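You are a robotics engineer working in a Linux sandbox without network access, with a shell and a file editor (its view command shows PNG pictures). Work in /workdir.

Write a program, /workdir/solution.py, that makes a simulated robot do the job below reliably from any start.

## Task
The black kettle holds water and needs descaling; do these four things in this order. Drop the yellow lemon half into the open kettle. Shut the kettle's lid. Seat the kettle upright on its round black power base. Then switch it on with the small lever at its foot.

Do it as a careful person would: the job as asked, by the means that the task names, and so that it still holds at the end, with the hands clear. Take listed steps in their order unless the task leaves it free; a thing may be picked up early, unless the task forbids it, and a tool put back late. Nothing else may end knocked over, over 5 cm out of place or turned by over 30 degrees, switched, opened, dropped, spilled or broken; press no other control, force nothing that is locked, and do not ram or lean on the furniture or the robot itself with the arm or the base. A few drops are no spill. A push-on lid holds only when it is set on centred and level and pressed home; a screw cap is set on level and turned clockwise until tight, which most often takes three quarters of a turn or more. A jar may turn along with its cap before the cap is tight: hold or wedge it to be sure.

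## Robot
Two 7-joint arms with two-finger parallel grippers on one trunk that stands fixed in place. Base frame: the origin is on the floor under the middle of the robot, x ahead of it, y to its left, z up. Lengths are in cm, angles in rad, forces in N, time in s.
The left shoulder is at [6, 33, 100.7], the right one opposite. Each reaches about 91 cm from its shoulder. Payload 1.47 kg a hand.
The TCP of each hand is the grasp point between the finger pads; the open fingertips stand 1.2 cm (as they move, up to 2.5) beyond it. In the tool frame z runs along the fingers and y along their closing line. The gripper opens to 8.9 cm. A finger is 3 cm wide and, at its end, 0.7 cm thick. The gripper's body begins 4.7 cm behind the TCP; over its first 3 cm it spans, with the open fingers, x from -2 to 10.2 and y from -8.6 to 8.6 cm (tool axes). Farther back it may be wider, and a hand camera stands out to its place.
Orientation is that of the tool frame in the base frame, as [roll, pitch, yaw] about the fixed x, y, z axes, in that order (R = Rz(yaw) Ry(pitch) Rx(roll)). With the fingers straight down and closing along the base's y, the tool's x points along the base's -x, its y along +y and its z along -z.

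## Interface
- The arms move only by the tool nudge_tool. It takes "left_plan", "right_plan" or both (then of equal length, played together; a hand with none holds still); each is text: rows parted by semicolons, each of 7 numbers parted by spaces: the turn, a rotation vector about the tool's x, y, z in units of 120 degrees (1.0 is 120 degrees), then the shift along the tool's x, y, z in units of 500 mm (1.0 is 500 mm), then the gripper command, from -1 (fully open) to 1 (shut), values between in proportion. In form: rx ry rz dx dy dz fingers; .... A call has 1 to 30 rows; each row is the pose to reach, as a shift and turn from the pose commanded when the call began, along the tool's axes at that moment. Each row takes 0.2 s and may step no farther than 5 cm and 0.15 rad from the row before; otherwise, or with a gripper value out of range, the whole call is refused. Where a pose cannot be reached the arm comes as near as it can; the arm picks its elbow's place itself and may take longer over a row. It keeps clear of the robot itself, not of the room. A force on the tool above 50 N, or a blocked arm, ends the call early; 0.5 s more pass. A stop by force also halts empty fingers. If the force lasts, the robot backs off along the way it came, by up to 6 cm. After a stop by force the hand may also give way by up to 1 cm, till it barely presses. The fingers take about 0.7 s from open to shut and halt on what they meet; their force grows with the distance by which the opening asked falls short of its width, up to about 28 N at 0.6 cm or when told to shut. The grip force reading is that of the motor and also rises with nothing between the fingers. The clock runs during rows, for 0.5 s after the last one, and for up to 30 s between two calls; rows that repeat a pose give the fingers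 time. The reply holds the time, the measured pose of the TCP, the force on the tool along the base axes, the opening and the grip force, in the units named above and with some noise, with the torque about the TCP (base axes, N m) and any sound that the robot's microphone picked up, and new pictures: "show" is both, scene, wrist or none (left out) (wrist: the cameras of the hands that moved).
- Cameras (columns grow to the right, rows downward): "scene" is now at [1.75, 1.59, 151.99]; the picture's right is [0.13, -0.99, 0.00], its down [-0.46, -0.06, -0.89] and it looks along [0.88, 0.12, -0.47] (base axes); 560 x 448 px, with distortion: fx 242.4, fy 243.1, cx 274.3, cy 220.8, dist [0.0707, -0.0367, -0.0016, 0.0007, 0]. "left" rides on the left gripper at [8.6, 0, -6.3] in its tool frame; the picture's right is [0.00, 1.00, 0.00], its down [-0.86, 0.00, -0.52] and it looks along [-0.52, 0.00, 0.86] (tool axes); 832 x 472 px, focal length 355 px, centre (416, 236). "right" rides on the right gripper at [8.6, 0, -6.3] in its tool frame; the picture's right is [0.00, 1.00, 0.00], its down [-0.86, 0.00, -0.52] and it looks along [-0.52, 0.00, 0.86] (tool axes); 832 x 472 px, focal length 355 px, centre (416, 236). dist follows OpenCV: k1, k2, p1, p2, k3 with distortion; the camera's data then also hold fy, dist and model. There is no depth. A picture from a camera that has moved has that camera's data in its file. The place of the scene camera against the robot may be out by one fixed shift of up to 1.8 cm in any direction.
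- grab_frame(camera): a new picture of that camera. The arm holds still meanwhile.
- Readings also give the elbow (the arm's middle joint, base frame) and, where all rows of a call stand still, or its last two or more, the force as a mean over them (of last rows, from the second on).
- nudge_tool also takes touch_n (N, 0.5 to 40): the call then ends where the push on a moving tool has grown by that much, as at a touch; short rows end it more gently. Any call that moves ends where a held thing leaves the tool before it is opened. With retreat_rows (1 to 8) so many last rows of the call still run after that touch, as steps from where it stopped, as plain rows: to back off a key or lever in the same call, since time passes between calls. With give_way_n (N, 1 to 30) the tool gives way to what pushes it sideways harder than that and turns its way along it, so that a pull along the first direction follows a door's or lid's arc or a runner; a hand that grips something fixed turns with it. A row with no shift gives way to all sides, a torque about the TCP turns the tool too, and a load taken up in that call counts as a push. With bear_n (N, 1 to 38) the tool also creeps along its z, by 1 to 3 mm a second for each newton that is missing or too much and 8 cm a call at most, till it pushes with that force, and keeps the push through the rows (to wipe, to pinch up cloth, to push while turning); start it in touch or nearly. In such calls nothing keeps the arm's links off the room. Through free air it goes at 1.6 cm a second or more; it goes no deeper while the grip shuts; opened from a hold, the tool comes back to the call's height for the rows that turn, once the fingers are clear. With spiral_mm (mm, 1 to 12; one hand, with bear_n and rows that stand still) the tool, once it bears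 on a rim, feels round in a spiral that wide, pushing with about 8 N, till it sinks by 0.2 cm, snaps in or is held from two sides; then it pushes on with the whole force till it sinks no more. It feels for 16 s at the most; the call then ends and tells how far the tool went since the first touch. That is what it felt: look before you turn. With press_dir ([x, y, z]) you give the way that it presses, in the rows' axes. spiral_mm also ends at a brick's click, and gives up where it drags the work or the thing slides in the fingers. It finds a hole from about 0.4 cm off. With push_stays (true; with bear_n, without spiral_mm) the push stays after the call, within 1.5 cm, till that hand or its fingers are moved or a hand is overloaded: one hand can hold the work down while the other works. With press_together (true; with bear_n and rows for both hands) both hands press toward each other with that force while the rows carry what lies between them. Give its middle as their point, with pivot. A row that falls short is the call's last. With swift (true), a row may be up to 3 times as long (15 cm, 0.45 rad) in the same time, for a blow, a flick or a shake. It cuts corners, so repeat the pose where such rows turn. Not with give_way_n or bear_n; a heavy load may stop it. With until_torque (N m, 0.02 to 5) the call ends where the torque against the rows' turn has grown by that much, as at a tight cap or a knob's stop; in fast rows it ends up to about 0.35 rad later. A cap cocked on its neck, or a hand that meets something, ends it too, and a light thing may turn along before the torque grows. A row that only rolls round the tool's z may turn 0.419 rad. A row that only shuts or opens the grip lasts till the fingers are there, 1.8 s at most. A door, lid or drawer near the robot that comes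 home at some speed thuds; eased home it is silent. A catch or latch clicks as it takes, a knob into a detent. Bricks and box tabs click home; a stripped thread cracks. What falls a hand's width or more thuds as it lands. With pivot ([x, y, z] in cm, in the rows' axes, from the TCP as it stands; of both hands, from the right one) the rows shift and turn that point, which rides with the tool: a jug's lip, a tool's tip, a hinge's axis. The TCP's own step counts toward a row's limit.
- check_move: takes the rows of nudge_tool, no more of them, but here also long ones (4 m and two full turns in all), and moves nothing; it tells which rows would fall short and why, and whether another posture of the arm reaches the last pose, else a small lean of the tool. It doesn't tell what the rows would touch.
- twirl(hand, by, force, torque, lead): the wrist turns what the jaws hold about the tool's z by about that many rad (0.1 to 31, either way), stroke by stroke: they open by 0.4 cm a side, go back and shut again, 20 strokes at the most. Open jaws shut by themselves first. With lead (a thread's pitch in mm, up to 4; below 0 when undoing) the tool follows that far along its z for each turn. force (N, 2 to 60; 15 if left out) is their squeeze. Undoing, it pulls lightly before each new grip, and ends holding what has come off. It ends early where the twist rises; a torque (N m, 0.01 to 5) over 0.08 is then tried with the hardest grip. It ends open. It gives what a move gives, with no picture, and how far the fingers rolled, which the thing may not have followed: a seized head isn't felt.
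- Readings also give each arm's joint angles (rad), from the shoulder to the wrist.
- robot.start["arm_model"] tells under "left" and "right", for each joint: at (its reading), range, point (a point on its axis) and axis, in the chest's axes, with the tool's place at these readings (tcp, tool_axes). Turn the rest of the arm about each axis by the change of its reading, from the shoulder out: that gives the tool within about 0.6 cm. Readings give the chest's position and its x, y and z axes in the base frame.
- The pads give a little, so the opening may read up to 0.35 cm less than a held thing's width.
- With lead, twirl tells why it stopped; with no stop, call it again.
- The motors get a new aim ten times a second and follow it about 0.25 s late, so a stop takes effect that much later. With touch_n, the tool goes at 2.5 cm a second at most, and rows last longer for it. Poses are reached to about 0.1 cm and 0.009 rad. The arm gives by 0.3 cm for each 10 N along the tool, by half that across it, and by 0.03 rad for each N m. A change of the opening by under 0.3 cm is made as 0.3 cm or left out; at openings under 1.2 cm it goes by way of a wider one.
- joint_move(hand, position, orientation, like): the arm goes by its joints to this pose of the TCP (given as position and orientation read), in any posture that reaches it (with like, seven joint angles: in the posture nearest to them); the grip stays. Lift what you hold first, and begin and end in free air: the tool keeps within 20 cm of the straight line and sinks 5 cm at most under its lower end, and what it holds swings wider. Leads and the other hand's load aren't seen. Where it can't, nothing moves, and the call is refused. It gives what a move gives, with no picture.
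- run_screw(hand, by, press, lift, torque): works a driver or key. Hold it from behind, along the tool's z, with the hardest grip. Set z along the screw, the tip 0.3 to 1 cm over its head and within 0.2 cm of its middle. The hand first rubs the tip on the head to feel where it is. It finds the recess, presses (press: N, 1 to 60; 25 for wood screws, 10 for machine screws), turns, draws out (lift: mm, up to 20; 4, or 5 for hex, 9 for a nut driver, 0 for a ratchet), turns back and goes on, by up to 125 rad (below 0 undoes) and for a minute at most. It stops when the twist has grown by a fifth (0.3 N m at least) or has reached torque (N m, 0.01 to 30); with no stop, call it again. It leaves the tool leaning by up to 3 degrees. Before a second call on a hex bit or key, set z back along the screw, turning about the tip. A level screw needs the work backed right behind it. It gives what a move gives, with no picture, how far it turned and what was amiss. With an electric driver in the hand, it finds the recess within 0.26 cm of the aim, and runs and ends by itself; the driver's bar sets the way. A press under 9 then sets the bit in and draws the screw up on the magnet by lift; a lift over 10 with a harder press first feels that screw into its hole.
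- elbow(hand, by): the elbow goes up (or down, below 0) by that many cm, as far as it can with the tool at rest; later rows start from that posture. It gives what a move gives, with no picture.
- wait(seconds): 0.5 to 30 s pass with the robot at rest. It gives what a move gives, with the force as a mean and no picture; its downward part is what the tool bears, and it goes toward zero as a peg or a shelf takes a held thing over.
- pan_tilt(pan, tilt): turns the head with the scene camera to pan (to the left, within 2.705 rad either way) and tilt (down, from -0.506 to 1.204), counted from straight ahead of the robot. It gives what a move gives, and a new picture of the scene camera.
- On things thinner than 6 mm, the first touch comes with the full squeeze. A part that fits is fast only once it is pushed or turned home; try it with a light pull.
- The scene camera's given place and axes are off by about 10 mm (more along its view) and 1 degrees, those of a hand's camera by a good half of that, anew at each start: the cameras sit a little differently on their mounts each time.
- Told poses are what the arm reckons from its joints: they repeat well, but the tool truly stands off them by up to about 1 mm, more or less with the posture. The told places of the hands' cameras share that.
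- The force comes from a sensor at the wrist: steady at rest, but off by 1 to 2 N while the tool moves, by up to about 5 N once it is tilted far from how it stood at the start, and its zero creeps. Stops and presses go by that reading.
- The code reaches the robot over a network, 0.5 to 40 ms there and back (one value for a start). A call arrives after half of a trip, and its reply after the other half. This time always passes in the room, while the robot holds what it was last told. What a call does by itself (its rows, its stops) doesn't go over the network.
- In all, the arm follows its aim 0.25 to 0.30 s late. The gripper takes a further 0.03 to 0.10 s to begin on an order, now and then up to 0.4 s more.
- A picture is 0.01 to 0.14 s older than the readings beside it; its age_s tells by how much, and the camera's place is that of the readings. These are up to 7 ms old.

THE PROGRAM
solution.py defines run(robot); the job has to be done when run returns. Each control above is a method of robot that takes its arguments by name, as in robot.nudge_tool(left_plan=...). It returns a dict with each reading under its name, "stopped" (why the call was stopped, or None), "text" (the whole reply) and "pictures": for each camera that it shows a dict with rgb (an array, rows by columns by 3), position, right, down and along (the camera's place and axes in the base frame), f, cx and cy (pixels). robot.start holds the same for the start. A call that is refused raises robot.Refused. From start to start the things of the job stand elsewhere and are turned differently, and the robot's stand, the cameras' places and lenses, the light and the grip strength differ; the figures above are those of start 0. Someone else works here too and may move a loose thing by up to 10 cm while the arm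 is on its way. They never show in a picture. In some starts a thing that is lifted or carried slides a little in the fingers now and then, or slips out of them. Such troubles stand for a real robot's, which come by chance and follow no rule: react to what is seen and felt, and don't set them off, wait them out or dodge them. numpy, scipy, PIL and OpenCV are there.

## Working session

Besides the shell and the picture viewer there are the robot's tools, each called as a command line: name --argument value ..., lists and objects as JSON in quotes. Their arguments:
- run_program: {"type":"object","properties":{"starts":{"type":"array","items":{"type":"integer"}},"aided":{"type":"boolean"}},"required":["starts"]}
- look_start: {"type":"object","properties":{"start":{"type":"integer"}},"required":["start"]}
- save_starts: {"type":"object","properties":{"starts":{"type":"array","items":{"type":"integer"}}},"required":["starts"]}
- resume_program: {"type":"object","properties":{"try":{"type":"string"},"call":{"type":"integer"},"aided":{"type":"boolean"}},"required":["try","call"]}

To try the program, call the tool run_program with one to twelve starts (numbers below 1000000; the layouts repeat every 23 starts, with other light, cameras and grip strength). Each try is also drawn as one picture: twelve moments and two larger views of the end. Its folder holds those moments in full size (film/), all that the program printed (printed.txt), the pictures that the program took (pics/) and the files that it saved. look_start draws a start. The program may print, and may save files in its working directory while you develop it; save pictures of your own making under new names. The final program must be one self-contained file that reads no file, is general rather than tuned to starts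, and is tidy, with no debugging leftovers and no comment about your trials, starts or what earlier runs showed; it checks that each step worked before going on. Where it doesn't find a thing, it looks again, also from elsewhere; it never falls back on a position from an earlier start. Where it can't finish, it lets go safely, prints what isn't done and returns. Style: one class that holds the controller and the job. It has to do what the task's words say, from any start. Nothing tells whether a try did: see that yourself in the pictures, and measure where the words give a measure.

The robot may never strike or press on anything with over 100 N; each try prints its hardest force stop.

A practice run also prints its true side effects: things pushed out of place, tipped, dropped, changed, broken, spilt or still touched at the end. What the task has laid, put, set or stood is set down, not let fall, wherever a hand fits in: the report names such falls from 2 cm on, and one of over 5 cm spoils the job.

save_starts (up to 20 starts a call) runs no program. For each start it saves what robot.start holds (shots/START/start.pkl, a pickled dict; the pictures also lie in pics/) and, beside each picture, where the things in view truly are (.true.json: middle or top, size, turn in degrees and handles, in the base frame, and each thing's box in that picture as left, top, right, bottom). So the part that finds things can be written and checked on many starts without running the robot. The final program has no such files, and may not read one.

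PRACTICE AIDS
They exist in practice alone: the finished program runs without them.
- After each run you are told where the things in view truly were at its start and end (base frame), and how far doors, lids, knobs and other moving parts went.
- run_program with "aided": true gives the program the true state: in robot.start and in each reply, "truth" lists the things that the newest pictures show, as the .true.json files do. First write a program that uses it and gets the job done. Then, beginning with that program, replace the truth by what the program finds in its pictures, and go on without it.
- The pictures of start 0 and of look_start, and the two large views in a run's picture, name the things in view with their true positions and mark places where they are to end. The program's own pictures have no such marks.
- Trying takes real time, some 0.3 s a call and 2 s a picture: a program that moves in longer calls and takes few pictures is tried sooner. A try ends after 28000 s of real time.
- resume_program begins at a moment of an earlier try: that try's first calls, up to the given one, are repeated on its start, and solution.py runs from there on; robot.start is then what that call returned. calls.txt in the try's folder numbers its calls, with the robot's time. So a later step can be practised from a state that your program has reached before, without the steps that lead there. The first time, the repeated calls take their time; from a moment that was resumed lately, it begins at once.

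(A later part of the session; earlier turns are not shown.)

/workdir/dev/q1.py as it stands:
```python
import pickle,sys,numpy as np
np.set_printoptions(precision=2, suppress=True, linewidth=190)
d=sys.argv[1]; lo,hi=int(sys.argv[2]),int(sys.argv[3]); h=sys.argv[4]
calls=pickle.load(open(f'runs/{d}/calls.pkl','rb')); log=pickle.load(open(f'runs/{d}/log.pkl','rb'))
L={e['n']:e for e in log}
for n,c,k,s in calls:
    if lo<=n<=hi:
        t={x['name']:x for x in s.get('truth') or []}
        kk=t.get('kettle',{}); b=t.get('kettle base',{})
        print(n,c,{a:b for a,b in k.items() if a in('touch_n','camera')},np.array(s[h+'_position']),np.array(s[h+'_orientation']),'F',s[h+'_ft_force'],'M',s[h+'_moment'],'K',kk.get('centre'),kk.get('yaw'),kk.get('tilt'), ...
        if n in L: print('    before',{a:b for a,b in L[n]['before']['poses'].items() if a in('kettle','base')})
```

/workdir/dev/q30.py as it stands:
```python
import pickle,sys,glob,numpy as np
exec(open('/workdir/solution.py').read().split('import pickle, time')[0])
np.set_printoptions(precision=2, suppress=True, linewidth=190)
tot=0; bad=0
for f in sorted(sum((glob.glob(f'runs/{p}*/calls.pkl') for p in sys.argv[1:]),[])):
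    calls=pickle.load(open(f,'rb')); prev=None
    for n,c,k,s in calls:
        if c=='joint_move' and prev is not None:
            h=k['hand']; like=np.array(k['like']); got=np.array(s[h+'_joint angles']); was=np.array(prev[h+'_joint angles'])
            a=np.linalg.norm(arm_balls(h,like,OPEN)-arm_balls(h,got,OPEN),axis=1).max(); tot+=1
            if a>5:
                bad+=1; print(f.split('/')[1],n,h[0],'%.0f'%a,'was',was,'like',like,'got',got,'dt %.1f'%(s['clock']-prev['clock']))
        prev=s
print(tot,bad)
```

```bash
cd /workdir && python3 dev/q30.py 045; for d in runs/045_*; do echo $d; grep -v -e ' look' -e 'Next' -e ' lid ' -e heard -e grip $d/trace.txt | cut -c1-110; done
```

```text
045_start260 30 l 7 was [ 0.25  0.13  0.14  1.49  0.32  0.39 -0.33] like [ 0.55  0.54  0.12  1.21  0.13 -0.04 -0.2 ] got [ 0.92  0.59 -0.37  1.09  1.05  0.08 -0.86] dt 1.6
624 1
runs/045_start245
 13    15 == approach take_route right 0.2 [1.   0.68 0.99 0.79 0.58 0.94]
 27    40 == approach drop_route right 0.5 [0.77 0.35 0.15 0.13 0.41 0.75]
 45    53 inside True
 54    62 == approach shift_routehandle_hold() right 10.4 [0.25 0.68 0.51 0.8  0.91 0.73]
 89   117 STOP stopped in row 10 (right hand): the force on the tool changed by as much as was asked; the [0.6
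108   139 == approach lid_route right 0.7 [0.67 0.51 0.66 0.63 0.78 0.63]
128   165 == approach seat_route(None,) right 1.0 [0.59 0.29 0.15 0.62 0.72 0.44]
167   219 STOP stopped in row 14 (right hand): the force on the tool changed by as much as was asked; the [0.6
190   248 == approach lever_route right 0.3 [0.59 0.39 0.37 0.49 0.69 0.96]
208   267 lamp 154
>>>>>>>>> Done.
215   275 end cpu 46
runs/045_start253
 12    12 == approach take_route right 1.3 [0.55 0.17 0.07 0.1  1.   0.07]
 27    36 == approach drop_route right 5.1 [0.46 0.35 0.78 0.86 0.17 0.26]
 47    52 inside True
 58    64 == approach lid_route right 0.8 [0.43 0.3  0.48 0.99 1.   0.53]
 81    96 == approach seat_route(None,) left 0.5 [1.   0.   0.15 0.57 0.76 0.09]
112   139 STOP stopped in row 14 (left hand): the force on the tool changed by as much as was asked; the  [-0.
131   161 == approach lever_route left 0.3 [0.35 0.35 0.17 0.62 0.7  0.51]
147   178 lamp 118
>>>>>>>>> Done.
154   184 end cpu 31
runs/045_start256
 12    11 == approach take_route right 1.2 [0.44 0.38 0.01 0.   0.5  0.77]
 28    40 == approach drop_route right 0.5 [0.58 0.36 0.75 0.04 0.59 0.18]
 48    57 inside True
 59    69 == approach shift_routehandle_hold() right 2.1 [0.25 0.53 0.44 0.88 0.62 0.47]
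 89   126 STOP stopped in row 11 (right hand): the force on the tool changed by as much as was asked; the [0.5
112   152 == approach lid_route left 0.6 [0.42 0.5  0.54 0.73 0.86 0.52]
133   180 == approach seat_route(None,) left 0.8 [0.57 0.73 1.   0.55 0.   0.31]
171   238 STOP stopped in row 13 (left hand): the force on the tool changed by as much as was asked; the  [-0.
190   260 == approach lever_route left 0.3 [0.37 0.36 0.17 0.01 0.81 0.  ]
207   280 lamp 122
>>>>>>>>> Done.
214   288 end cpu 51
runs/045_start258
 12    11 == approach take_route left 0.4 [0.57 0.54 0.25 0.67 0.33 0.04]
 28    38 == approach drop_route left 5.3 [0.4  0.23 0.4  0.93 0.7  0.1 ]
 49    54 inside True
 58    62 == approach lid_route right 0.8 [0.41 0.45 0.67 0.38 0.65 0.71]
 82    96 == approach seat_route(None,) right 1.6 [0.04 0.99 0.71 0.75 0.46 0.32]
114   146 STOP stopped in row 13 (right hand): the force on the tool changed by as much as was asked; the [1.1
125   158 STOP stopped in row 14 (right hand): the force on the tool changed by as much as was asked; the [0.9
132   165 STOP stopped in row 9 (right hand): the force on the tool changed by as much as was asked; the  [0.8
144   180 == approach lever_route left 0.5 [0.37 0.08 0.84 0.69 0.13 0.78]
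164   204 lamp 172
>>>>>>>>> Done.
173   214 end cpu 44
runs/045_start260
 15    17 == approach take_route left 0.5 [0.45 0.49 0.72 0.4  0.97 0.84]
 28    38 == approach drop_route left 3.4 [0.49 0.03 0.77 0.22 0.3  0.54]
 48    55 inside False
 96   102 == approach shift_routerim_hold() right 15.5 [0.64 0.16 0.01 0.76 0.02 0.53]
127   153 == approach lid_route left 0.8 [0.47 0.42 0.68 0.46 0.38 0.92]
148   182 == approach seat_route(None,) right 1.0 [0.33 0.56 0.12 0.63 0.06 0.15]
184   233 STOP stopped in row 15 (right hand): the force on the tool changed by as much as was asked; the [0.6
206   260 == approach lever_route left 0.4 [0.27 0.22 0.44 0.8  0.8  0.23]
220   278 STOP stopped in row 21 (left hand): the force on the tool changed by as much as was asked; the  [0.5
225   282 lamp 192
>>>>>>>>> Done.
234   291 end cpu 49
runs/045_start263
 12    12 == approach shift_routehandle_hold() left 2.2 [0.59 0.58 0.72 0.64 0.42 0.22]
 41    63 STOP stopped in row 11 (left hand): the force on the tool changed by as much as was asked; the  [-0.
 63    88 == approach take_route left 4.2 [0.61 0.13 0.6  0.27 0.26 0.79]
 80   112 == approach drop_route left 0.6 [0.38 0.3  0.99 0.02 0.37 0.69]
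100   130 inside True
109   139 == approach lid_route right 0.6 [0.5  0.47 0.49 0.69 0.98 0.73]
129   165 == approach seat_route(None,) right 1.2 [0.98 0.12 0.34 0.39 0.99 0.47]
>>>>>>>>> Setback: the right arm finds no way.
135   174 == approach seat_route(None,) right 1.2 [0.74 0.24 0.05 0.42 0.85 0.04]
177   230 STOP stopped in row 9 (right hand): the force on the tool changed by as much as was asked; the  [-0.
190   250 STOP stopped in row 3 (right hand): the force on the tool changed by as much as was asked; the  [-0.
194   254 STOP stopped in row 4 (right hand): the force on the tool changed by as much as was asked; the  [0.1
198   263 STOP stopped in row 3 (right hand): the force on the tool changed by as much as was asked; the  [-0.
201   266 STOP stopped in row 3 (right hand): the force on the tool changed by as much as was asked; the  [-0.
206   276 STOP stopped in row 5 (right hand): the force on the tool changed by as much as was asked; the  [-0.
219   293 == approach seat_route(np.float64(-1.1991574239027956),) right 2.9 [1.   0.11 0.97 0.48 0.55 0.3 ]
263   346 STOP stopped in row 11 (right hand): the force on the tool changed by as much as was asked; the [0.2
270   353 STOP stopped in row 2 (right hand): the force on the tool changed by as much as was asked; the  [0.1
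286   372 == approach lever_route right 0.4 [0.66 0.32 0.47 0.81 0.96 0.72]
305   392 lamp 162
>>>>>>>>> Done.
314   403 end cpu 72
runs/045_start267
 12    11 == approach take_route left 0.2 [0.34 0.53 0.47 0.46 0.23 0.23]
 25    34 == approach drop_route left 0.7 [0.46 0.25 0.97 0.3  0.16 0.74]
 43    50 inside True
 55    65 == approach shift_routehandle_hold() right 9.8 [0.98 0.81 0.87 0.32 0.63 0.86]
 82   111 STOP stopped in row 12 (right hand): the force on the tool changed by as much as was asked; the [-2.
103   135 == approach lid_route right 0.9 [0.46 0.29 0.24 0.32 0.25 0.57]
125   168 == approach seat_route(None,) left 1.5 [0.81 0.65 0.57 0.41 0.98 0.62]
158   220 STOP stopped in row 13 (left hand): the force on the tool changed by as much as was asked; the  [-2.
178   251 == approach lever_route left 0.4 [0.42 0.31 0.04 0.49 0.29 0.41]
195   272 lamp 185
>>>>>>>>> Done.
203   281 end cpu 66
runs/045_start268
 13    13 == approach take_route right 0.2 [1.   0.68 0.87 0.71 0.22 0.28]
 26    38 == approach drop_route right 0.6 [0.77 0.31 0.17 0.25 0.84 0.94]
 45    52 inside True
 56    62 == approach shift_routehandle_hold() right 7.9 [0.09 0.84 0.32 0.82 0.81 0.69]
 92   119 STOP stopped in row 11 (right hand): the force on the tool changed by as much as was asked; the [-0.
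113   144 == approach lid_route right 0.7 [0.69 0.49 0.66 0.24 0.32 0.71]
132   167 == approach seat_route(None,) right 1.1 [0.53 0.25 0.67 0.6  0.15 0.59]
167   223 STOP stopped in row 14 (right hand): the force on the tool changed by as much as was asked; the [-0.
189   254 == approach lever_route right 0.2 [0.58 0.3  0.89 1.   0.88 0.97]
206   272 lamp 152
>>>>>>>>> Done.
214   281 end cpu 53
runs/045_start269
 12    12 == approach take_route right 1.6 [0.36 0.35 0.   0.03 0.31 0.68]
 29    41 == approach drop_route right 0.5 [0.59 0.38 0.9  0.09 0.12 0.58]
 50    57 inside True
 61    71 == approach shift_routehandle_hold() right 2.5 [0.   0.59 0.83 0.87 0.72 0.45]
 96   133 STOP stopped in row 11 (right hand): the force on the tool changed by as much as was asked; the [0.5
119   160 == approach lid_route left 0.6 [0.44 0.49 0.57 0.49 0.97 0.41]
140   192 == approach seat_route(None,) left 1.2 [0.63 0.46 0.26 0.52 1.   0.  ]
171   244 STOP stopped in row 14 (left hand): the force on the tool changed by as much as was asked; the  [-0.
190   265 == approach lever_route left 0.4 [0.34 0.24 0.03 0.13 0.29 0.48]
208   284 lamp 135
>>>>>>>>> Done.
217   292 end cpu 52
runs/045_start270
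 12    12 == approach take_route right 0.9 [0.61 0.4  0.41 0.08 0.88 0.47]
 26    37 == approach drop_route right 4.3 [0.44 0.47 0.24 0.79 0.28 0.18]
 47    53 inside True
 60    68 == approach lid_route right 0.7 [0.67 0.46 0.64 0.32 0.88 0.  ]
 79    93 == approach seat_route(None,) left 0.5 [0.75 0.61 0.82 0.54 0.32 0.94]
110   142 STOP stopped in row 15 (left hand): the force on the tool changed by as much as was asked; the  [0.1
128   165 == approach lever_route left 0.2 [0.35 0.37 0.28 0.24 0.15 0.82]
147   186 lamp 115
>>>>>>>>> Done.
154   194 end cpu 28
runs/045_start271
 12    11 == approach take_route right 1.2 [0.76 0.32 0.55 1.   0.81 0.96]
 27    35 == approach drop_route right 8.0 [0.49 0.1  0.21 0.97 0.67 0.09]
 47    48 inside True
 60    62 == approach shift_routetow_hold() right 6.0 [0.99 0.14 0.56 0.58 0.   0.87]
 92   117 == approach lid_route right 0.6 [0.51 0.3  0.5  0.   0.67 0.69]
114   145 == approach seat_route(None,) left 0.7 [0.65 0.36 0.14 0.53 0.17 0.73]
145   192 STOP stopped in row 14 (left hand): the force on the tool changed by as much as was asked; the  [0.1
164   214 == approach lever_route left 0.4 [0.31 0.25 0.6  0.35 1.   0.28]
177   230 STOP stopped in row 21 (left hand): the force on the tool changed by as much as was asked; the  [0.0
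182   233 lamp 131
>>>>>>>>> Done.
191   242 end cpu 40
runs/045_start274
 13    13 == approach take_route left 1.4 [0.86 0.26 0.11 0.4  0.51 0.43]
 30    40 == approach drop_route left 0.7 [0.71 0.52 0.   0.08 0.58 0.88]
 49    55 inside True
 63    71 == approach lid_route left 0.6 [0.35 0.52 0.55 0.79 0.   0.38]
 83    99 == approach seat_route(None,) left 2.3 [0.02 1.   0.71 0.93 0.16 0.36]
114   145 STOP stopped in row 20 (left hand): the force on the tool changed by as much as was asked; the  [2.2
130   166 STOP stopped in row 14 (left hand): the force on the tool changed by as much as was asked; the  [2.2
142   179 STOP stopped in row 10 (left hand): the force on the tool changed by as much as was asked; the  [2.1
155   198 STOP stopped in row 15 (left hand): the force on the tool changed by as much as was asked; the  [2.4
169   216 STOP stopped in row 15 (left hand): the force on the tool changed by as much as was asked; the  [2.6
203   258 == approach lever_route left 0.7 [0.38 0.51 0.55 0.38 0.44 0.83]
219   278 lamp 173
>>>>>>>>> Done.
226   283 end cpu 37
```

```bash
cd /workdir && sed -n '/approach seat/,/approach lever/p' runs/045_start274/trace.txt | sed 's/stopped in row//; s/: the force on the tool changed by as much as was asked; the//' | cut -c1-150; echo; sed -n '/approach seat/,/approach lever/p' runs/045_start263/trace.txt | sed 's/stopped in row//; s/: the force on the tool changed by as much as was asked; the//' | cut -c1-150
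```

```text
 83    99 == approach seat_route(None,) left 2.3 [0.02 1.   0.71 0.93 0.16 0.36]
 95   115 look  K82(0.1 0.1 z-0.0 y-0 t0.0/0) B68(0.4 0.5)
 99   117 look  K81(0.1 0.1 z-0.0 y-0 t0.0/0) B50/51(0.2 0.1)
102   124 grip 0.0 4.76 [2.3, -0.1, 1.0] [1.31, 0.04, 0.1]
107   129 look  K78(0.5 -0.5 z0.2 y1 t4.0/5) B0/26MISS
112   133 look  K86(0.7 -0.0 z0.0 y-1 t2.8/3) B0/26MISS
114   145 STOP  20 (left hand)  [2.2, -2.4, -14.4] [0.0, 0.5, -0.3]
117   145 look  K72(-0.0 -0.1 z0.2 y-2 t1.6/1) B60/28(0.2 0.1)
123   152 look  K77(-0.3 -0.2 z0.2 y-0 t2.4/1) B55/55(0.2 0.1)
128   161 look  K79(-0.1 -0.0 z0.1 y1 t1.5/0) BMISS
130   166 STOP  14 (left hand)  [2.2, -0.8, -9.7] [-0.4, 0.6, -0.1]
141   176 look  K78(-0.3 -0.3 z0.2 y-1 t1.3/0) B68(-0.2 0.1)
142   179 STOP  10 (left hand)  [2.1, 0.1, -1.4] [-0.4, 0.5, -0.1]
154   191 look  K48/30MISS B75(-0.1 0.0)
155   198 STOP  15 (left hand)  [2.4, 0.0, -1.4] [-0.3, 0.4, 0.0]
168   210 look  K54/35(-0.5 -0.8 z0.0 y2 t2.2/0) B73(-0.1 0.0)
169   216 STOP  15 (left hand)  [2.6, -1.3, -1.8] [-0.1, 0.4, 0.0]
181   227 look  K53/28(-0.5 -0.8 z0.0 y2 t2.2/0) B73(-0.1 -0.0)
203   258 look  K74(0.0 -0.1 z0.1 y-1 t0.7/0) B78(0.2 0.2)
203   258 lid 0.03
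>>>>>>>>> Next: switch the kettle on.
203   258 == approach lever_route left 0.7 [0.38 0.51 0.55 0.38 0.44 0.83]

129   165 == approach seat_route(None,) right 1.2 [0.98 0.12 0.34 0.39 0.99 0.47]
>>>>>>>>> Setback: the right arm finds no way.
135   174 look  K83(0.1 0.0 z0.0 y1 t0.0/0) B82(0.2 0.0)
135   174 lid 0.04
>>>>>>>>> Next: seat the kettle on its base.
135   174 == approach seat_route(None,) right 1.2 [0.74 0.24 0.05 0.42 0.85 0.04]
147   190 look  K82(0.1 -0.1 z0.0 y0 t0.0/0) B84(0.2 -0.1)
151   192 look  K83(0.1 -0.1 z-0.0 y0 t0.0/0) B81(0.1 -0.0)
154   199 grip 0.0 4.81 [-0.9, -2.6, -0.2] [-1.14, 0.13, 0.08]
160   205 look  K81(-0.2 -0.6 z-0.1 y-0 t3.8/3) B81(0.1 -0.0)
165   208 look  K73(0.1 0.1 z0.1 y1 t1.0/1) B81(0.1 -0.0)
170   217 look  K74(0.4 0.1 z0.1 y-1 t1.2/2) B78(0.1 -0.1)
175   226 look  K77(0.3 -0.3 z0.0 y-0 t0.2/1) BMISS
177   230 STOP  9 (right hand)  [-0.2, -0.3, -0.1] [-0.8, -1.4, -7.6]
189   241 look  K64/53(1.6 -1.7 z-0.7 y-3 t2.7/1) B82(0.3 -0.2)
190   250 STOP  3 (right hand)  [-0.2, -0.3, 0.1] [3.1, 2.7, -1.0]
194   254 STOP  4 (right hand)  [0.1, -0.5, -0.1] [0.7, 3.2, -0.6]
197   254 look  K53/64(1.1 -2.0 z-0.8 y-3 t2.9/2) B81(0.3 -0.2)
198   263 STOP  3 (right hand)  [-0.1, -0.2, 0.0] [3.3, 2.3, -0.5]
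201   266 STOP  3 (right hand)  [-0.1, -0.2, 0.0] [0.3, 2.2, -0.2]
205   268 look  K65/47(1.3 -2.5 z-0.9 y-3 t3.7/3) B81(0.3 -0.2)
206   276 STOP  5 (right hand)  [-0.2, -0.3, -0.2] [-1.2, 0.6, 0.0]
219   293 look  K84(-0.2 -0.5 z-0.1 y-0 t3.6/3) B85(0.2 -0.1)
219   293 lid 0.02
>>>>>>>>> Next: seat the kettle on its base.
219   293 == approach seat_route(np.float64(-1.1991574239027956),) right 2.9 [1.   0.11 0.97 0.48 0.55 0.3 ]
230   309 look  K85(-0.0 -0.8 z-0.1 y-1 t3.8/3) B77(0.2 -0.2)
234   311 look  K77(-0.2 -0.7 z-0.1 y-1 t3.7/3) B80(0.1 -0.2)
237   318 grip 0.0 4.47 [-1.1, -2.4, -0.5] [-0.88, 0.42, 0.05]
242   321 look  K71(0.5 0.1 z0.0 y-2 t2.2/4) BMISS
247   330 look  K76(0.3 -0.1 z0.1 y-1 t1.0/2) BMISS
252   333 look  K78(0.2 -0.3 z0.1 y-1 t0.5/1) BMISS
257   338 look  K75(0.2 -0.2 z0.1 y-0 t0.4/1) BMISS
261   341 look  K75(-0.1 -0.2 z0.0 y-2 t2.2/3) BMISS
263   346 STOP  11 (right hand) [0.2, 0.3, -0.6] [-1.0, 0.6, -5.9]
269   351 look  K78(-0.1 -0.0 z0.1 y-1 t1.1/0) B59/59(0.1 -0.2)
270   353 STOP  2 (right hand)  [0.1, 0.1, -0.5] [-0.2, 0.8, -0.2]
286   372 look  K86(0.1 -0.3 z0.0 y-1 t1.2/0) B83(0.2 -0.2)
286   372 lid 0.01
>>>>>>>>> Next: switch the kettle on.
286   372 == approach lever_route right 0.4 [0.66 0.32 0.47 0.81 0.96 0.72]
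```

```bash
cd /workdir && python3 dev/q1.py 045_start274 98 185 left | grep -v -e "'left'}" -e "'right'}" -e before | cut -c1-210
```

```text
100 nudge_tool {} [ 51.54  42.87 105.56] [ 2.21 -0.87  0.7 ] F [1.5, -1.8, 1.2] M [0.16, 0.27, 0.16] K [53.8, 32.0, 100.8] 70.0 0 B [64.8, 76.1, 92.1]
101 nudge_tool {'touch_n': 6} [ 57.65  40.57 102.78] [ 2.21 -0.86  0.7 ] F [1.5, -2.0, 1.0] M [0.16, 0.24, 0.19] K [53.8, 32.0, 100.8] 70.0 0 B [64.8, 76.1, 92.1]
102 nudge_tool {} [ 57.7   40.7  102.68] [ 2.25 -0.89  0.67] F [2.3, -0.1, 1.0] M [1.31, 0.04, 0.1] K [53.5, 32.3, 101.0] 68.0 3 B [64.8, 76.1, 92.1]
103 nudge_tool {'touch_n': np.float64(21.35272845665356)} [ 57.67  40.78 106.96] [ 2.21 -0.86  0.7 ] F [1.5, -2.0, -13.0] M [1.63, -0.43, 0.18] K [53.5, 32.3, 105.7] 68.0 6 B [64.8, 76.1, 92.1]
104 nudge_tool {'touch_n': np.float64(21.35272845665356)} [ 57.67  40.7  106.89] [ 2.24 -0.89  0.68] F [1.6, -2.0, -13.3] M [1.61, -0.42, 0.18] K [53.6, 32.2, 105.3] 68.0 5 B [64.8, 76.1, 92.1]
105 grab_frame {'camera': 'scene'} [ 57.67  40.7  106.89] [ 2.24 -0.89  0.68] F [1.6, -2.0, -13.3] M [1.61, -0.42, 0.18] K [53.6, 32.2, 105.3] 68.0 5 B [64.8, 76.1, 92.1]
108 nudge_tool {'touch_n': np.float64(7.5)} [ 58.14  40.03 106.81] [ 2.35 -0.89  0.59] F [1.5, -2.1, -13.1] M [1.67, -0.27, 0.23] K [54.8, 31.4, 104.8] 73.0 3 B None
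109 nudge_tool {'touch_n': np.float64(7.5)} [ 57.7   40.57 106.93] [ 2.35 -0.89  0.61] F [1.6, -2.0, -13.5] M [1.65, -0.3, 0.2] K [54.5, 31.8, 104.9] 74.0 3 B None
110 grab_frame {'camera': 'scene'} [ 57.7   40.57 106.93] [ 2.35 -0.89  0.61] F [1.6, -2.0, -13.5] M [1.65, -0.3, 0.2] K [54.5, 31.8, 104.9] 74.0 3 B None
113 nudge_tool {'touch_n': np.float64(7.5)} [ 58.26  40.36 106.98] [ 2.42 -0.87  0.56] F [1.1, -1.9, -13.3] M [1.69, -0.21, 0.21] K [55.6, 31.5, 104.9] 78.0 2 B None
114 nudge_tool {'touch_n': np.float64(7.5)} [ 51.97  58.65 106.11] [ 2.44 -0.84  1.53] F [2.2, -2.4, -14.4] M [1.25, 1.31, 0.41] K [58.4, 52.2, 103.6] 141.0 0 B None
115 grab_frame {'camera': 'scene'} [ 51.97  58.65 106.11] [ 2.44 -0.84  1.53] F [2.2, -2.4, -14.4] M [1.25, 1.31, 0.41] K [58.3, 52.2, 103.6] 140.0 0 B None
118 nudge_tool {'touch_n': np.float64(7.5)} [ 51.83  58.52 107.67] [ 2.39 -0.87  1.57] F [2.4, -2.0, -14.3] M [1.28, 1.25, 0.4] K [57.9, 51.7, 105.1] 137.0 1 B [64.8, 76.1, 92.1]
119 nudge_tool {'touch_n': np.float64(7.5)} [ 51.72  58.47 107.36] [ 2.41 -0.86  1.55] F [2.5, -2.2, -14.2] M [1.31, 1.24, 0.44] K [57.7, 51.6, 104.7] 137.0 1 B [64.8, 76.1, 92.1]
120 nudge_tool {'touch_n': np.float64(7.5)} [ 50.    65.32 107.1 ] [ 2.42 -0.85  1.76] F [2.4, -2.0, -14.4] M [1.08, 1.43, 0.42] K [57.3, 59.8, 104.5] 149.0 1 B [64.8, 76.1, 92.1]
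121 grab_frame {'camera': 'scene'} [ 50.    65.32 107.1 ] [ 2.42 -0.85  1.76] F [2.4, -2.0, -14.4] M [1.08, 1.43, 0.42] K [57.3, 59.8, 104.5] 149.0 1 B [64.8, 76.1, 92.1]
124 nudge_tool {'touch_n': np.float64(7.5)} [ 49.61  65.03 107.29] [ 2.35 -0.87  1.81] F [2.6, -2.0, -14.6] M [1.1, 1.43, 0.45] K [56.9, 59.4, 104.8] 148.0 1 B [64.8, 76.1, 92.1]
125 nudge_tool {'touch_n': np.float64(7.5)} [ 52.87  73.4  107.18] [ 2.37 -0.87  2.63] F [2.1, -0.6, -15.6] M [-0.09, 1.78, 0.28] K [61.9, 74.7, 104.6] -166.0 0 B [64.8, 76.1, 92.1]
126 grab_frame {'camera': 'scene'} [ 52.87  73.4  107.18] [ 2.37 -0.87  2.63] F [2.1, -0.6, -15.6] M [-0.09, 1.78, 0.28] K [61.9, 74.7, 104.6] -166.0 0 B [64.8, 76.1, 92.1]
129 nudge_tool {'touch_n': np.float64(7.5)} [ 52.85  73.49 106.06] [ 2.32 -0.87  2.7 ] F [2.5, -0.9, -15.0] M [-0.12, 1.71, 0.25] K [62.0, 74.8, 103.6] -165.0 1 B [64.8, 76.1, 92.1]
130 nudge_tool {'touch_n': np.float64(12.030460276538328)} [ 52.86  73.5  104.77] [ 2.3  -0.85  2.72] F [2.2, -0.8, -9.7] M [-0.07, 1.45, 0.3] K [62.1, 74.8, 102.5] -166.0 2 B [64.8, 76.1, 92.1]
131 nudge_tool {} [ 52.87  73.5  104.78] [ 2.31 -0.85  2.71] F [-0.2, -1.4, -6.2] M [-0.14, 1.52, 0.27] K [62.1, 74.8, 102.5] -165.0 2 B [64.8, 76.1, 92.1]
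132 nudge_tool {} [ 52.89  73.37 104.79] [ 2.3  -0.86  2.72] F [-0.5, -0.7, -3.8] M [-0.06, 1.39, 0.27] K [62.1, 74.8, 102.5] -165.0 2 B [64.8, 76.1, 92.1]
133 nudge_tool {} [ 52.79  73.3  104.74] [ 2.3  -0.85  2.72] F [-1.0, -0.5, -1.4] M [-0.13, 1.24, 0.22] K [62.0, 74.7, 102.6] -165.0 3 B [64.8, 76.1, 92.1]
134 nudge_tool {} [ 52.63  73.17 104.56] [ 2.3  -0.85  2.73] F [-1.4, 0.2, -2.4] M [-0.24, 1.25, 0.29] K [62.0, 74.5, 102.7] -166.0 4 B [64.8, 76.1, 92.1]
135 nudge_tool {} [ 52.58  73.13 104.53] [ 2.3  -0.84  2.73] F [-0.7, -0.1, -1.5] M [-0.26, 1.12, 0.3] K [61.9, 74.5, 102.7] -166.0 4 B [64.8, 76.1, 92.1]
136 nudge_tool {} [ 52.45  73.02 104.47] [ 2.29 -0.84  2.73] F [-0.8, 0.3, -0.3] M [-0.25, 1.07, 0.36] K [61.8, 74.4, 102.7] -165.0 5 B [64.8, 76.1, 92.1]
137 nudge_tool {} [ 52.36  72.91 104.43] [ 2.29 -0.84  2.73] F [-1.1, 0.6, 0.8] M [-0.31, 0.99, 0.33] K [61.7, 74.4, 102.8] -165.0 6 B [64.8, 76.1, 92.1]
138 nudge_tool {} [ 52.19  72.87 104.38] [ 2.29 -0.83  2.73] F [2.3, 0.1, -3.8] M [0.19, 0.29, 0.31] K [61.4, 75.0, 102.4] -162.0 0 B [64.8, 76.1, 92.1]
139 grab_frame {'camera': 'scene'} [ 52.19  72.87 104.38] [ 2.29 -0.83  2.73] F [2.3, 0.1, -3.8] M [0.19, 0.29, 0.31] K [61.4, 75.0, 102.4] -162.0 0 B [64.8, 76.1, 92.1]
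142 nudge_tool {'touch_n': 4} [ 52.6   72.65 104.18] [ 2.27 -0.91  2.86] F [2.1, 0.1, -1.4] M [0.18, 0.2, 0.28] K [61.4, 75.0, 102.4] -162.0 0 B [64.8, 76.1, 92.1]
143 nudge_tool {} [ 52.51  72.53 103.62] [ 2.27 -0.91  2.86] F [2.3, -0.1, -1.2] M [0.17, 0.2, 0.29] K [61.4, 75.0, 102.4] -162.0 0 B [64.8, 76.1, 92.1]
144 nudge_tool {} [ 52.69  72.42 103.5 ] [ 2.27 -0.91  2.86] F [2.5, -0.3, -1.2] M [0.18, 0.21, 0.32] K [61.4, 75.0, 102.4] -162.0 0 B [64.8, 76.1, 92.1]
145 nudge_tool {} [ 52.67  72.26 103.4 ] [ 2.27 -0.91  2.86] F [2.3, -0.1, -1.2] M [0.15, 0.2, 0.3] K [61.4, 75.0, 102.4] -162.0 0 B [64.8, 76.1, 92.1]
146 nudge_tool {} [ 52.85  72.15 103.29] [ 2.27 -0.91  2.86] F [2.3, -0.1, -1.3] M [0.18, 0.21, 0.29] K [61.4, 75.0, 102.4] -162.0 0 B [64.8, 76.1, 92.1]
147 nudge_tool {} [ 52.85  72.01 103.18] [ 2.27 -0.91  2.86] F [2.5, 0.0, -1.2] M [0.15, 0.21, 0.32] K [61.4, 75.0, 102.4] -162.0 0 B [64.8, 76.1, 92.1]
148 nudge_tool {} [ 53.04  71.86 103.06] [ 2.27 -0.91  2.86] F [2.4, -0.3, -1.3] M [0.19, 0.21, 0.3] K [61.4, 75.0, 102.4] -162.0 0 B [64.8, 76.1, 92.1]
149 nudge_tool {} [ 53.05  71.74 102.95] [ 2.27 -0.91  2.86] F [2.4, 0.1, -1.3] M [0.16, 0.21, 0.32] K [61.4, 75.0, 102.4] -162.0 0 B [64.8, 76.1, 92.1]
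150 nudge_tool {} [ 53.12  71.66 102.8 ] [ 2.27 -0.91  2.86] F [2.3, 0.1, -1.2] M [0.15, 0.2, 0.32] K [61.4, 75.0, 102.4] -162.0 0 B [64.8, 76.1, 92.1]
151 nudge_tool {'touch_n': 4} [ 54.12  66.66 107.61] [ 2.25 -0.87  2.89] F [2.5, 0.0, -1.3] M [0.17, 0.22, 0.32] K [61.4, 75.0, 102.4] -162.0 0 B [64.8, 76.1, 92.1]
152 grab_frame {'camera': 'scene'} [ 54.12  66.66 107.61] [ 2.25 -0.87  2.89] F [2.5, 0.0, -1.3] M [0.17, 0.22, 0.32] K [61.4, 75.0, 102.4] -162.0 0 B [64.8, 76.1, 92.1]
155 nudge_tool {'touch_n': 4} [ 52.45  71.96 105.08] [ 2.25 -0.87  2.9 ] F [2.4, 0.0, -1.4] M [0.17, 0.21, 0.33] K [61.3, 75.1, 102.4] -164.0 0 B [64.8, 76.1, 92.1]
156 nudge_tool {} [ 52.5   71.77 104.99] [ 2.25 -0.87  2.89] F [2.1, 0.0, -1.2] M [0.14, 0.18, 0.28] K [61.3, 75.1, 102.4] -164.0 0 B [64.8, 76.1, 92.1]
157 nudge_tool {} [ 52.59  71.71 104.9 ] [ 2.25 -0.87  2.89] F [2.3, -0.3, -1.1] M [0.16, 0.2, 0.3] K [61.3, 75.1, 102.4] -164.0 0 B [64.8, 76.1, 92.1]
158 nudge_tool {} [ 52.67  71.54 104.8 ] [ 2.25 -0.87  2.89] F [2.5, -0.1, -1.3] M [0.18, 0.21, 0.31] K [61.3, 75.1, 102.4] -164.0 0 B [64.8, 76.1, 92.1]
159 nudge_tool {} [ 52.75  71.45 104.58] [ 2.25 -0.87  2.89] F [2.0, 0.1, -1.2] M [0.15, 0.18, 0.27] K [61.3, 75.1, 102.4] -164.0 0 B [64.8, 76.1, 92.1]
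160 nudge_tool {} [ 52.91  71.34 104.49] [ 2.25 -0.87  2.89] F [2.3, 0.0, -1.1] M [0.14, 0.2, 0.3] K [61.3, 75.1, 102.4] -164.0 0 B [64.8, 76.1, 92.1]
161 nudge_tool {} [ 52.94  71.19 104.39] [ 2.25 -0.87  2.89] F [2.4, -0.2, -1.2] M [0.16, 0.21, 0.31] K [61.3, 75.1, 102.4] -164.0 0 B [64.8, 76.1, 92.1]
162 nudge_tool {} [ 53.09  71.05 104.3 ] [ 2.25 -0.87  2.89] F [2.2, -0.3, -1.4] M [0.19, 0.21, 0.28] K [61.3, 75.1, 102.4] -164.0 0 B [64.8, 76.1, 92.1]
163 nudge_tool {} [ 53.11  70.89 104.18] [ 2.25 -0.87  2.89] F [2.5, -0.2, -1.2] M [0.16, 0.21, 0.3] K [61.3, 75.1, 102.4] -164.0 0 B [64.8, 76.1, 92.1]
164 nudge_tool {'touch_n': 4} [ 54.13  66.65 107.55] [ 2.25 -0.87  2.9 ] F [2.5, -0.2, -1.4] M [0.19, 0.22, 0.32] K [61.3, 75.1, 102.4] -164.0 0 B [64.8, 76.1, 92.1]
165 nudge_tool {} [ 54.07  66.73 107.58] [ 2.25 -0.87  2.9 ] F [2.5, -0.2, -1.5] M [0.2, 0.22, 0.31] K [61.3, 75.1, 102.4] -164.0 0 B [64.8, 76.1, 92.1]
166 grab_frame {'camera': 'scene'} [ 54.07  66.73 107.58] [ 2.25 -0.87  2.9 ] F [2.5, -0.2, -1.5] M [0.2, 0.22, 0.31] K [61.3, 75.1, 102.4] -164.0 0 B [64.8, 76.1, 92.1]
169 nudge_tool {'touch_n': 4} [ 52.12  72.22 104.61] [ 2.26 -0.87  2.9 ] F [2.6, -1.3, -1.8] M [0.24, 0.25, 0.25] K [61.3, 75.1, 102.4] -164.0 0 B [64.8, 76.1, 92.1]
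170 nudge_tool {} [ 52.26  72.1  104.54] [ 2.26 -0.87  2.9 ] F [2.3, 0.1, -1.3] M [0.17, 0.22, 0.32] K [61.3, 75.1, 102.4] -164.0 0 B [64.8, 76.1, 92.1]
171 nudge_tool {} [ 52.27  71.92 104.43] [ 2.26 -0.87  2.9 ] F [2.2, -0.3, -1.3] M [0.19, 0.21, 0.27] K [61.3, 75.1, 102.4] -164.0 0 B [64.8, 76.1, 92.1]
172 nudge_tool {} [ 52.48  71.8  104.32] [ 2.26 -0.87  2.9 ] F [2.2, 0.0, -1.2] M [0.15, 0.2, 0.3] K [61.3, 75.1, 102.4] -164.0 0 B [64.8, 76.1, 92.1]
173 nudge_tool {} [ 52.47  71.66 104.16] [ 2.26 -0.87  2.9 ] F [2.2, -0.1, -1.3] M [0.17, 0.21, 0.29] K [61.3, 75.1, 102.4] -164.0 0 B [64.8, 76.1, 92.1]
174 nudge_tool {} [ 52.57  71.62 104.  ] [ 2.26 -0.87  2.9 ] F [2.0, -0.3, -1.4] M [0.18, 0.19, 0.25] K [61.3, 75.1, 102.4] -164.0 0 B [64.8, 76.1, 92.1]
175 nudge_tool {} [ 52.65  71.35 103.92] [ 2.26 -0.87  2.9 ] F [1.9, -0.3, -1.7] M [0.23, 0.2, 0.23] K [61.3, 75.1, 102.4] -164.0 0 B [64.8, 76.1, 92.1]
176 nudge_tool {} [ 52.78  71.29 103.7 ] [ 2.26 -0.87  2.9 ] F [2.3, -0.2, -1.5] M [0.21, 0.21, 0.3] K [61.3, 75.1, 102.4] -164.0 0 B [64.8, 76.1, 92.1]
177 nudge_tool {} [ 52.79  71.14 103.6 ] [ 2.26 -0.87  2.9 ] F [2.3, 0.1, -1.5] M [0.17, 0.22, 0.3] K [61.3, 75.1, 102.4] -164.0 0 B [64.8, 76.1, 92.1]
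178 nudge_tool {'touch_n': 4} [ 54.08  66.35 107.59] [ 2.26 -0.87  2.9 ] F [2.2, -0.2, -1.5] M [0.21, 0.21, 0.28] K [61.3, 75.1, 102.4] -164.0 0 B [64.8, 76.1, 92.1]
179 grab_frame {'camera': 'scene'} [ 54.08  66.35 107.59] [ 2.26 -0.87  2.9 ] F [2.2, -0.2, -1.5] M [0.21, 0.21, 0.28] K [61.3, 75.1, 102.4] -164.0 0 B [64.8, 76.1, 92.1]
182 nudge_tool {'touch_n': 4} [ 52.04  72.26 104.58] [ 2.27 -0.87  2.89] F [2.9, -2.4, -1.9] M [0.29, 0.26, 0.21] K [61.3, 75.1, 102.4] -164.0 0 B [64.8, 76.1, 92.1]
183 nudge_tool {} [ 52.03  72.25 104.54] [ 2.27 -0.87  2.89] F [2.1, -0.3, -1.8] M [0.24, 0.21, 0.26] K [61.3, 75.1, 102.4] -164.0 0 B [64.8, 76.1, 92.1]
184 nudge_tool {} [ 52.17  72.01 104.45] [ 2.28 -0.87  2.89] F [2.1, 0.2, -1.5] M [0.17, 0.2, 0.27] K [61.3, 75.1, 102.4] -164.0 0 B [64.8, 76.1, 92.1]
185 nudge_tool {} [ 52.25  71.97 104.21] [ 2.28 -0.87  2.89] F [2.3, -0.3, -1.4] M [0.19, 0.21, 0.29] K [61.3, 75.1, 102.4] -164.0 0 B [64.8, 76.1, 92.1]
```

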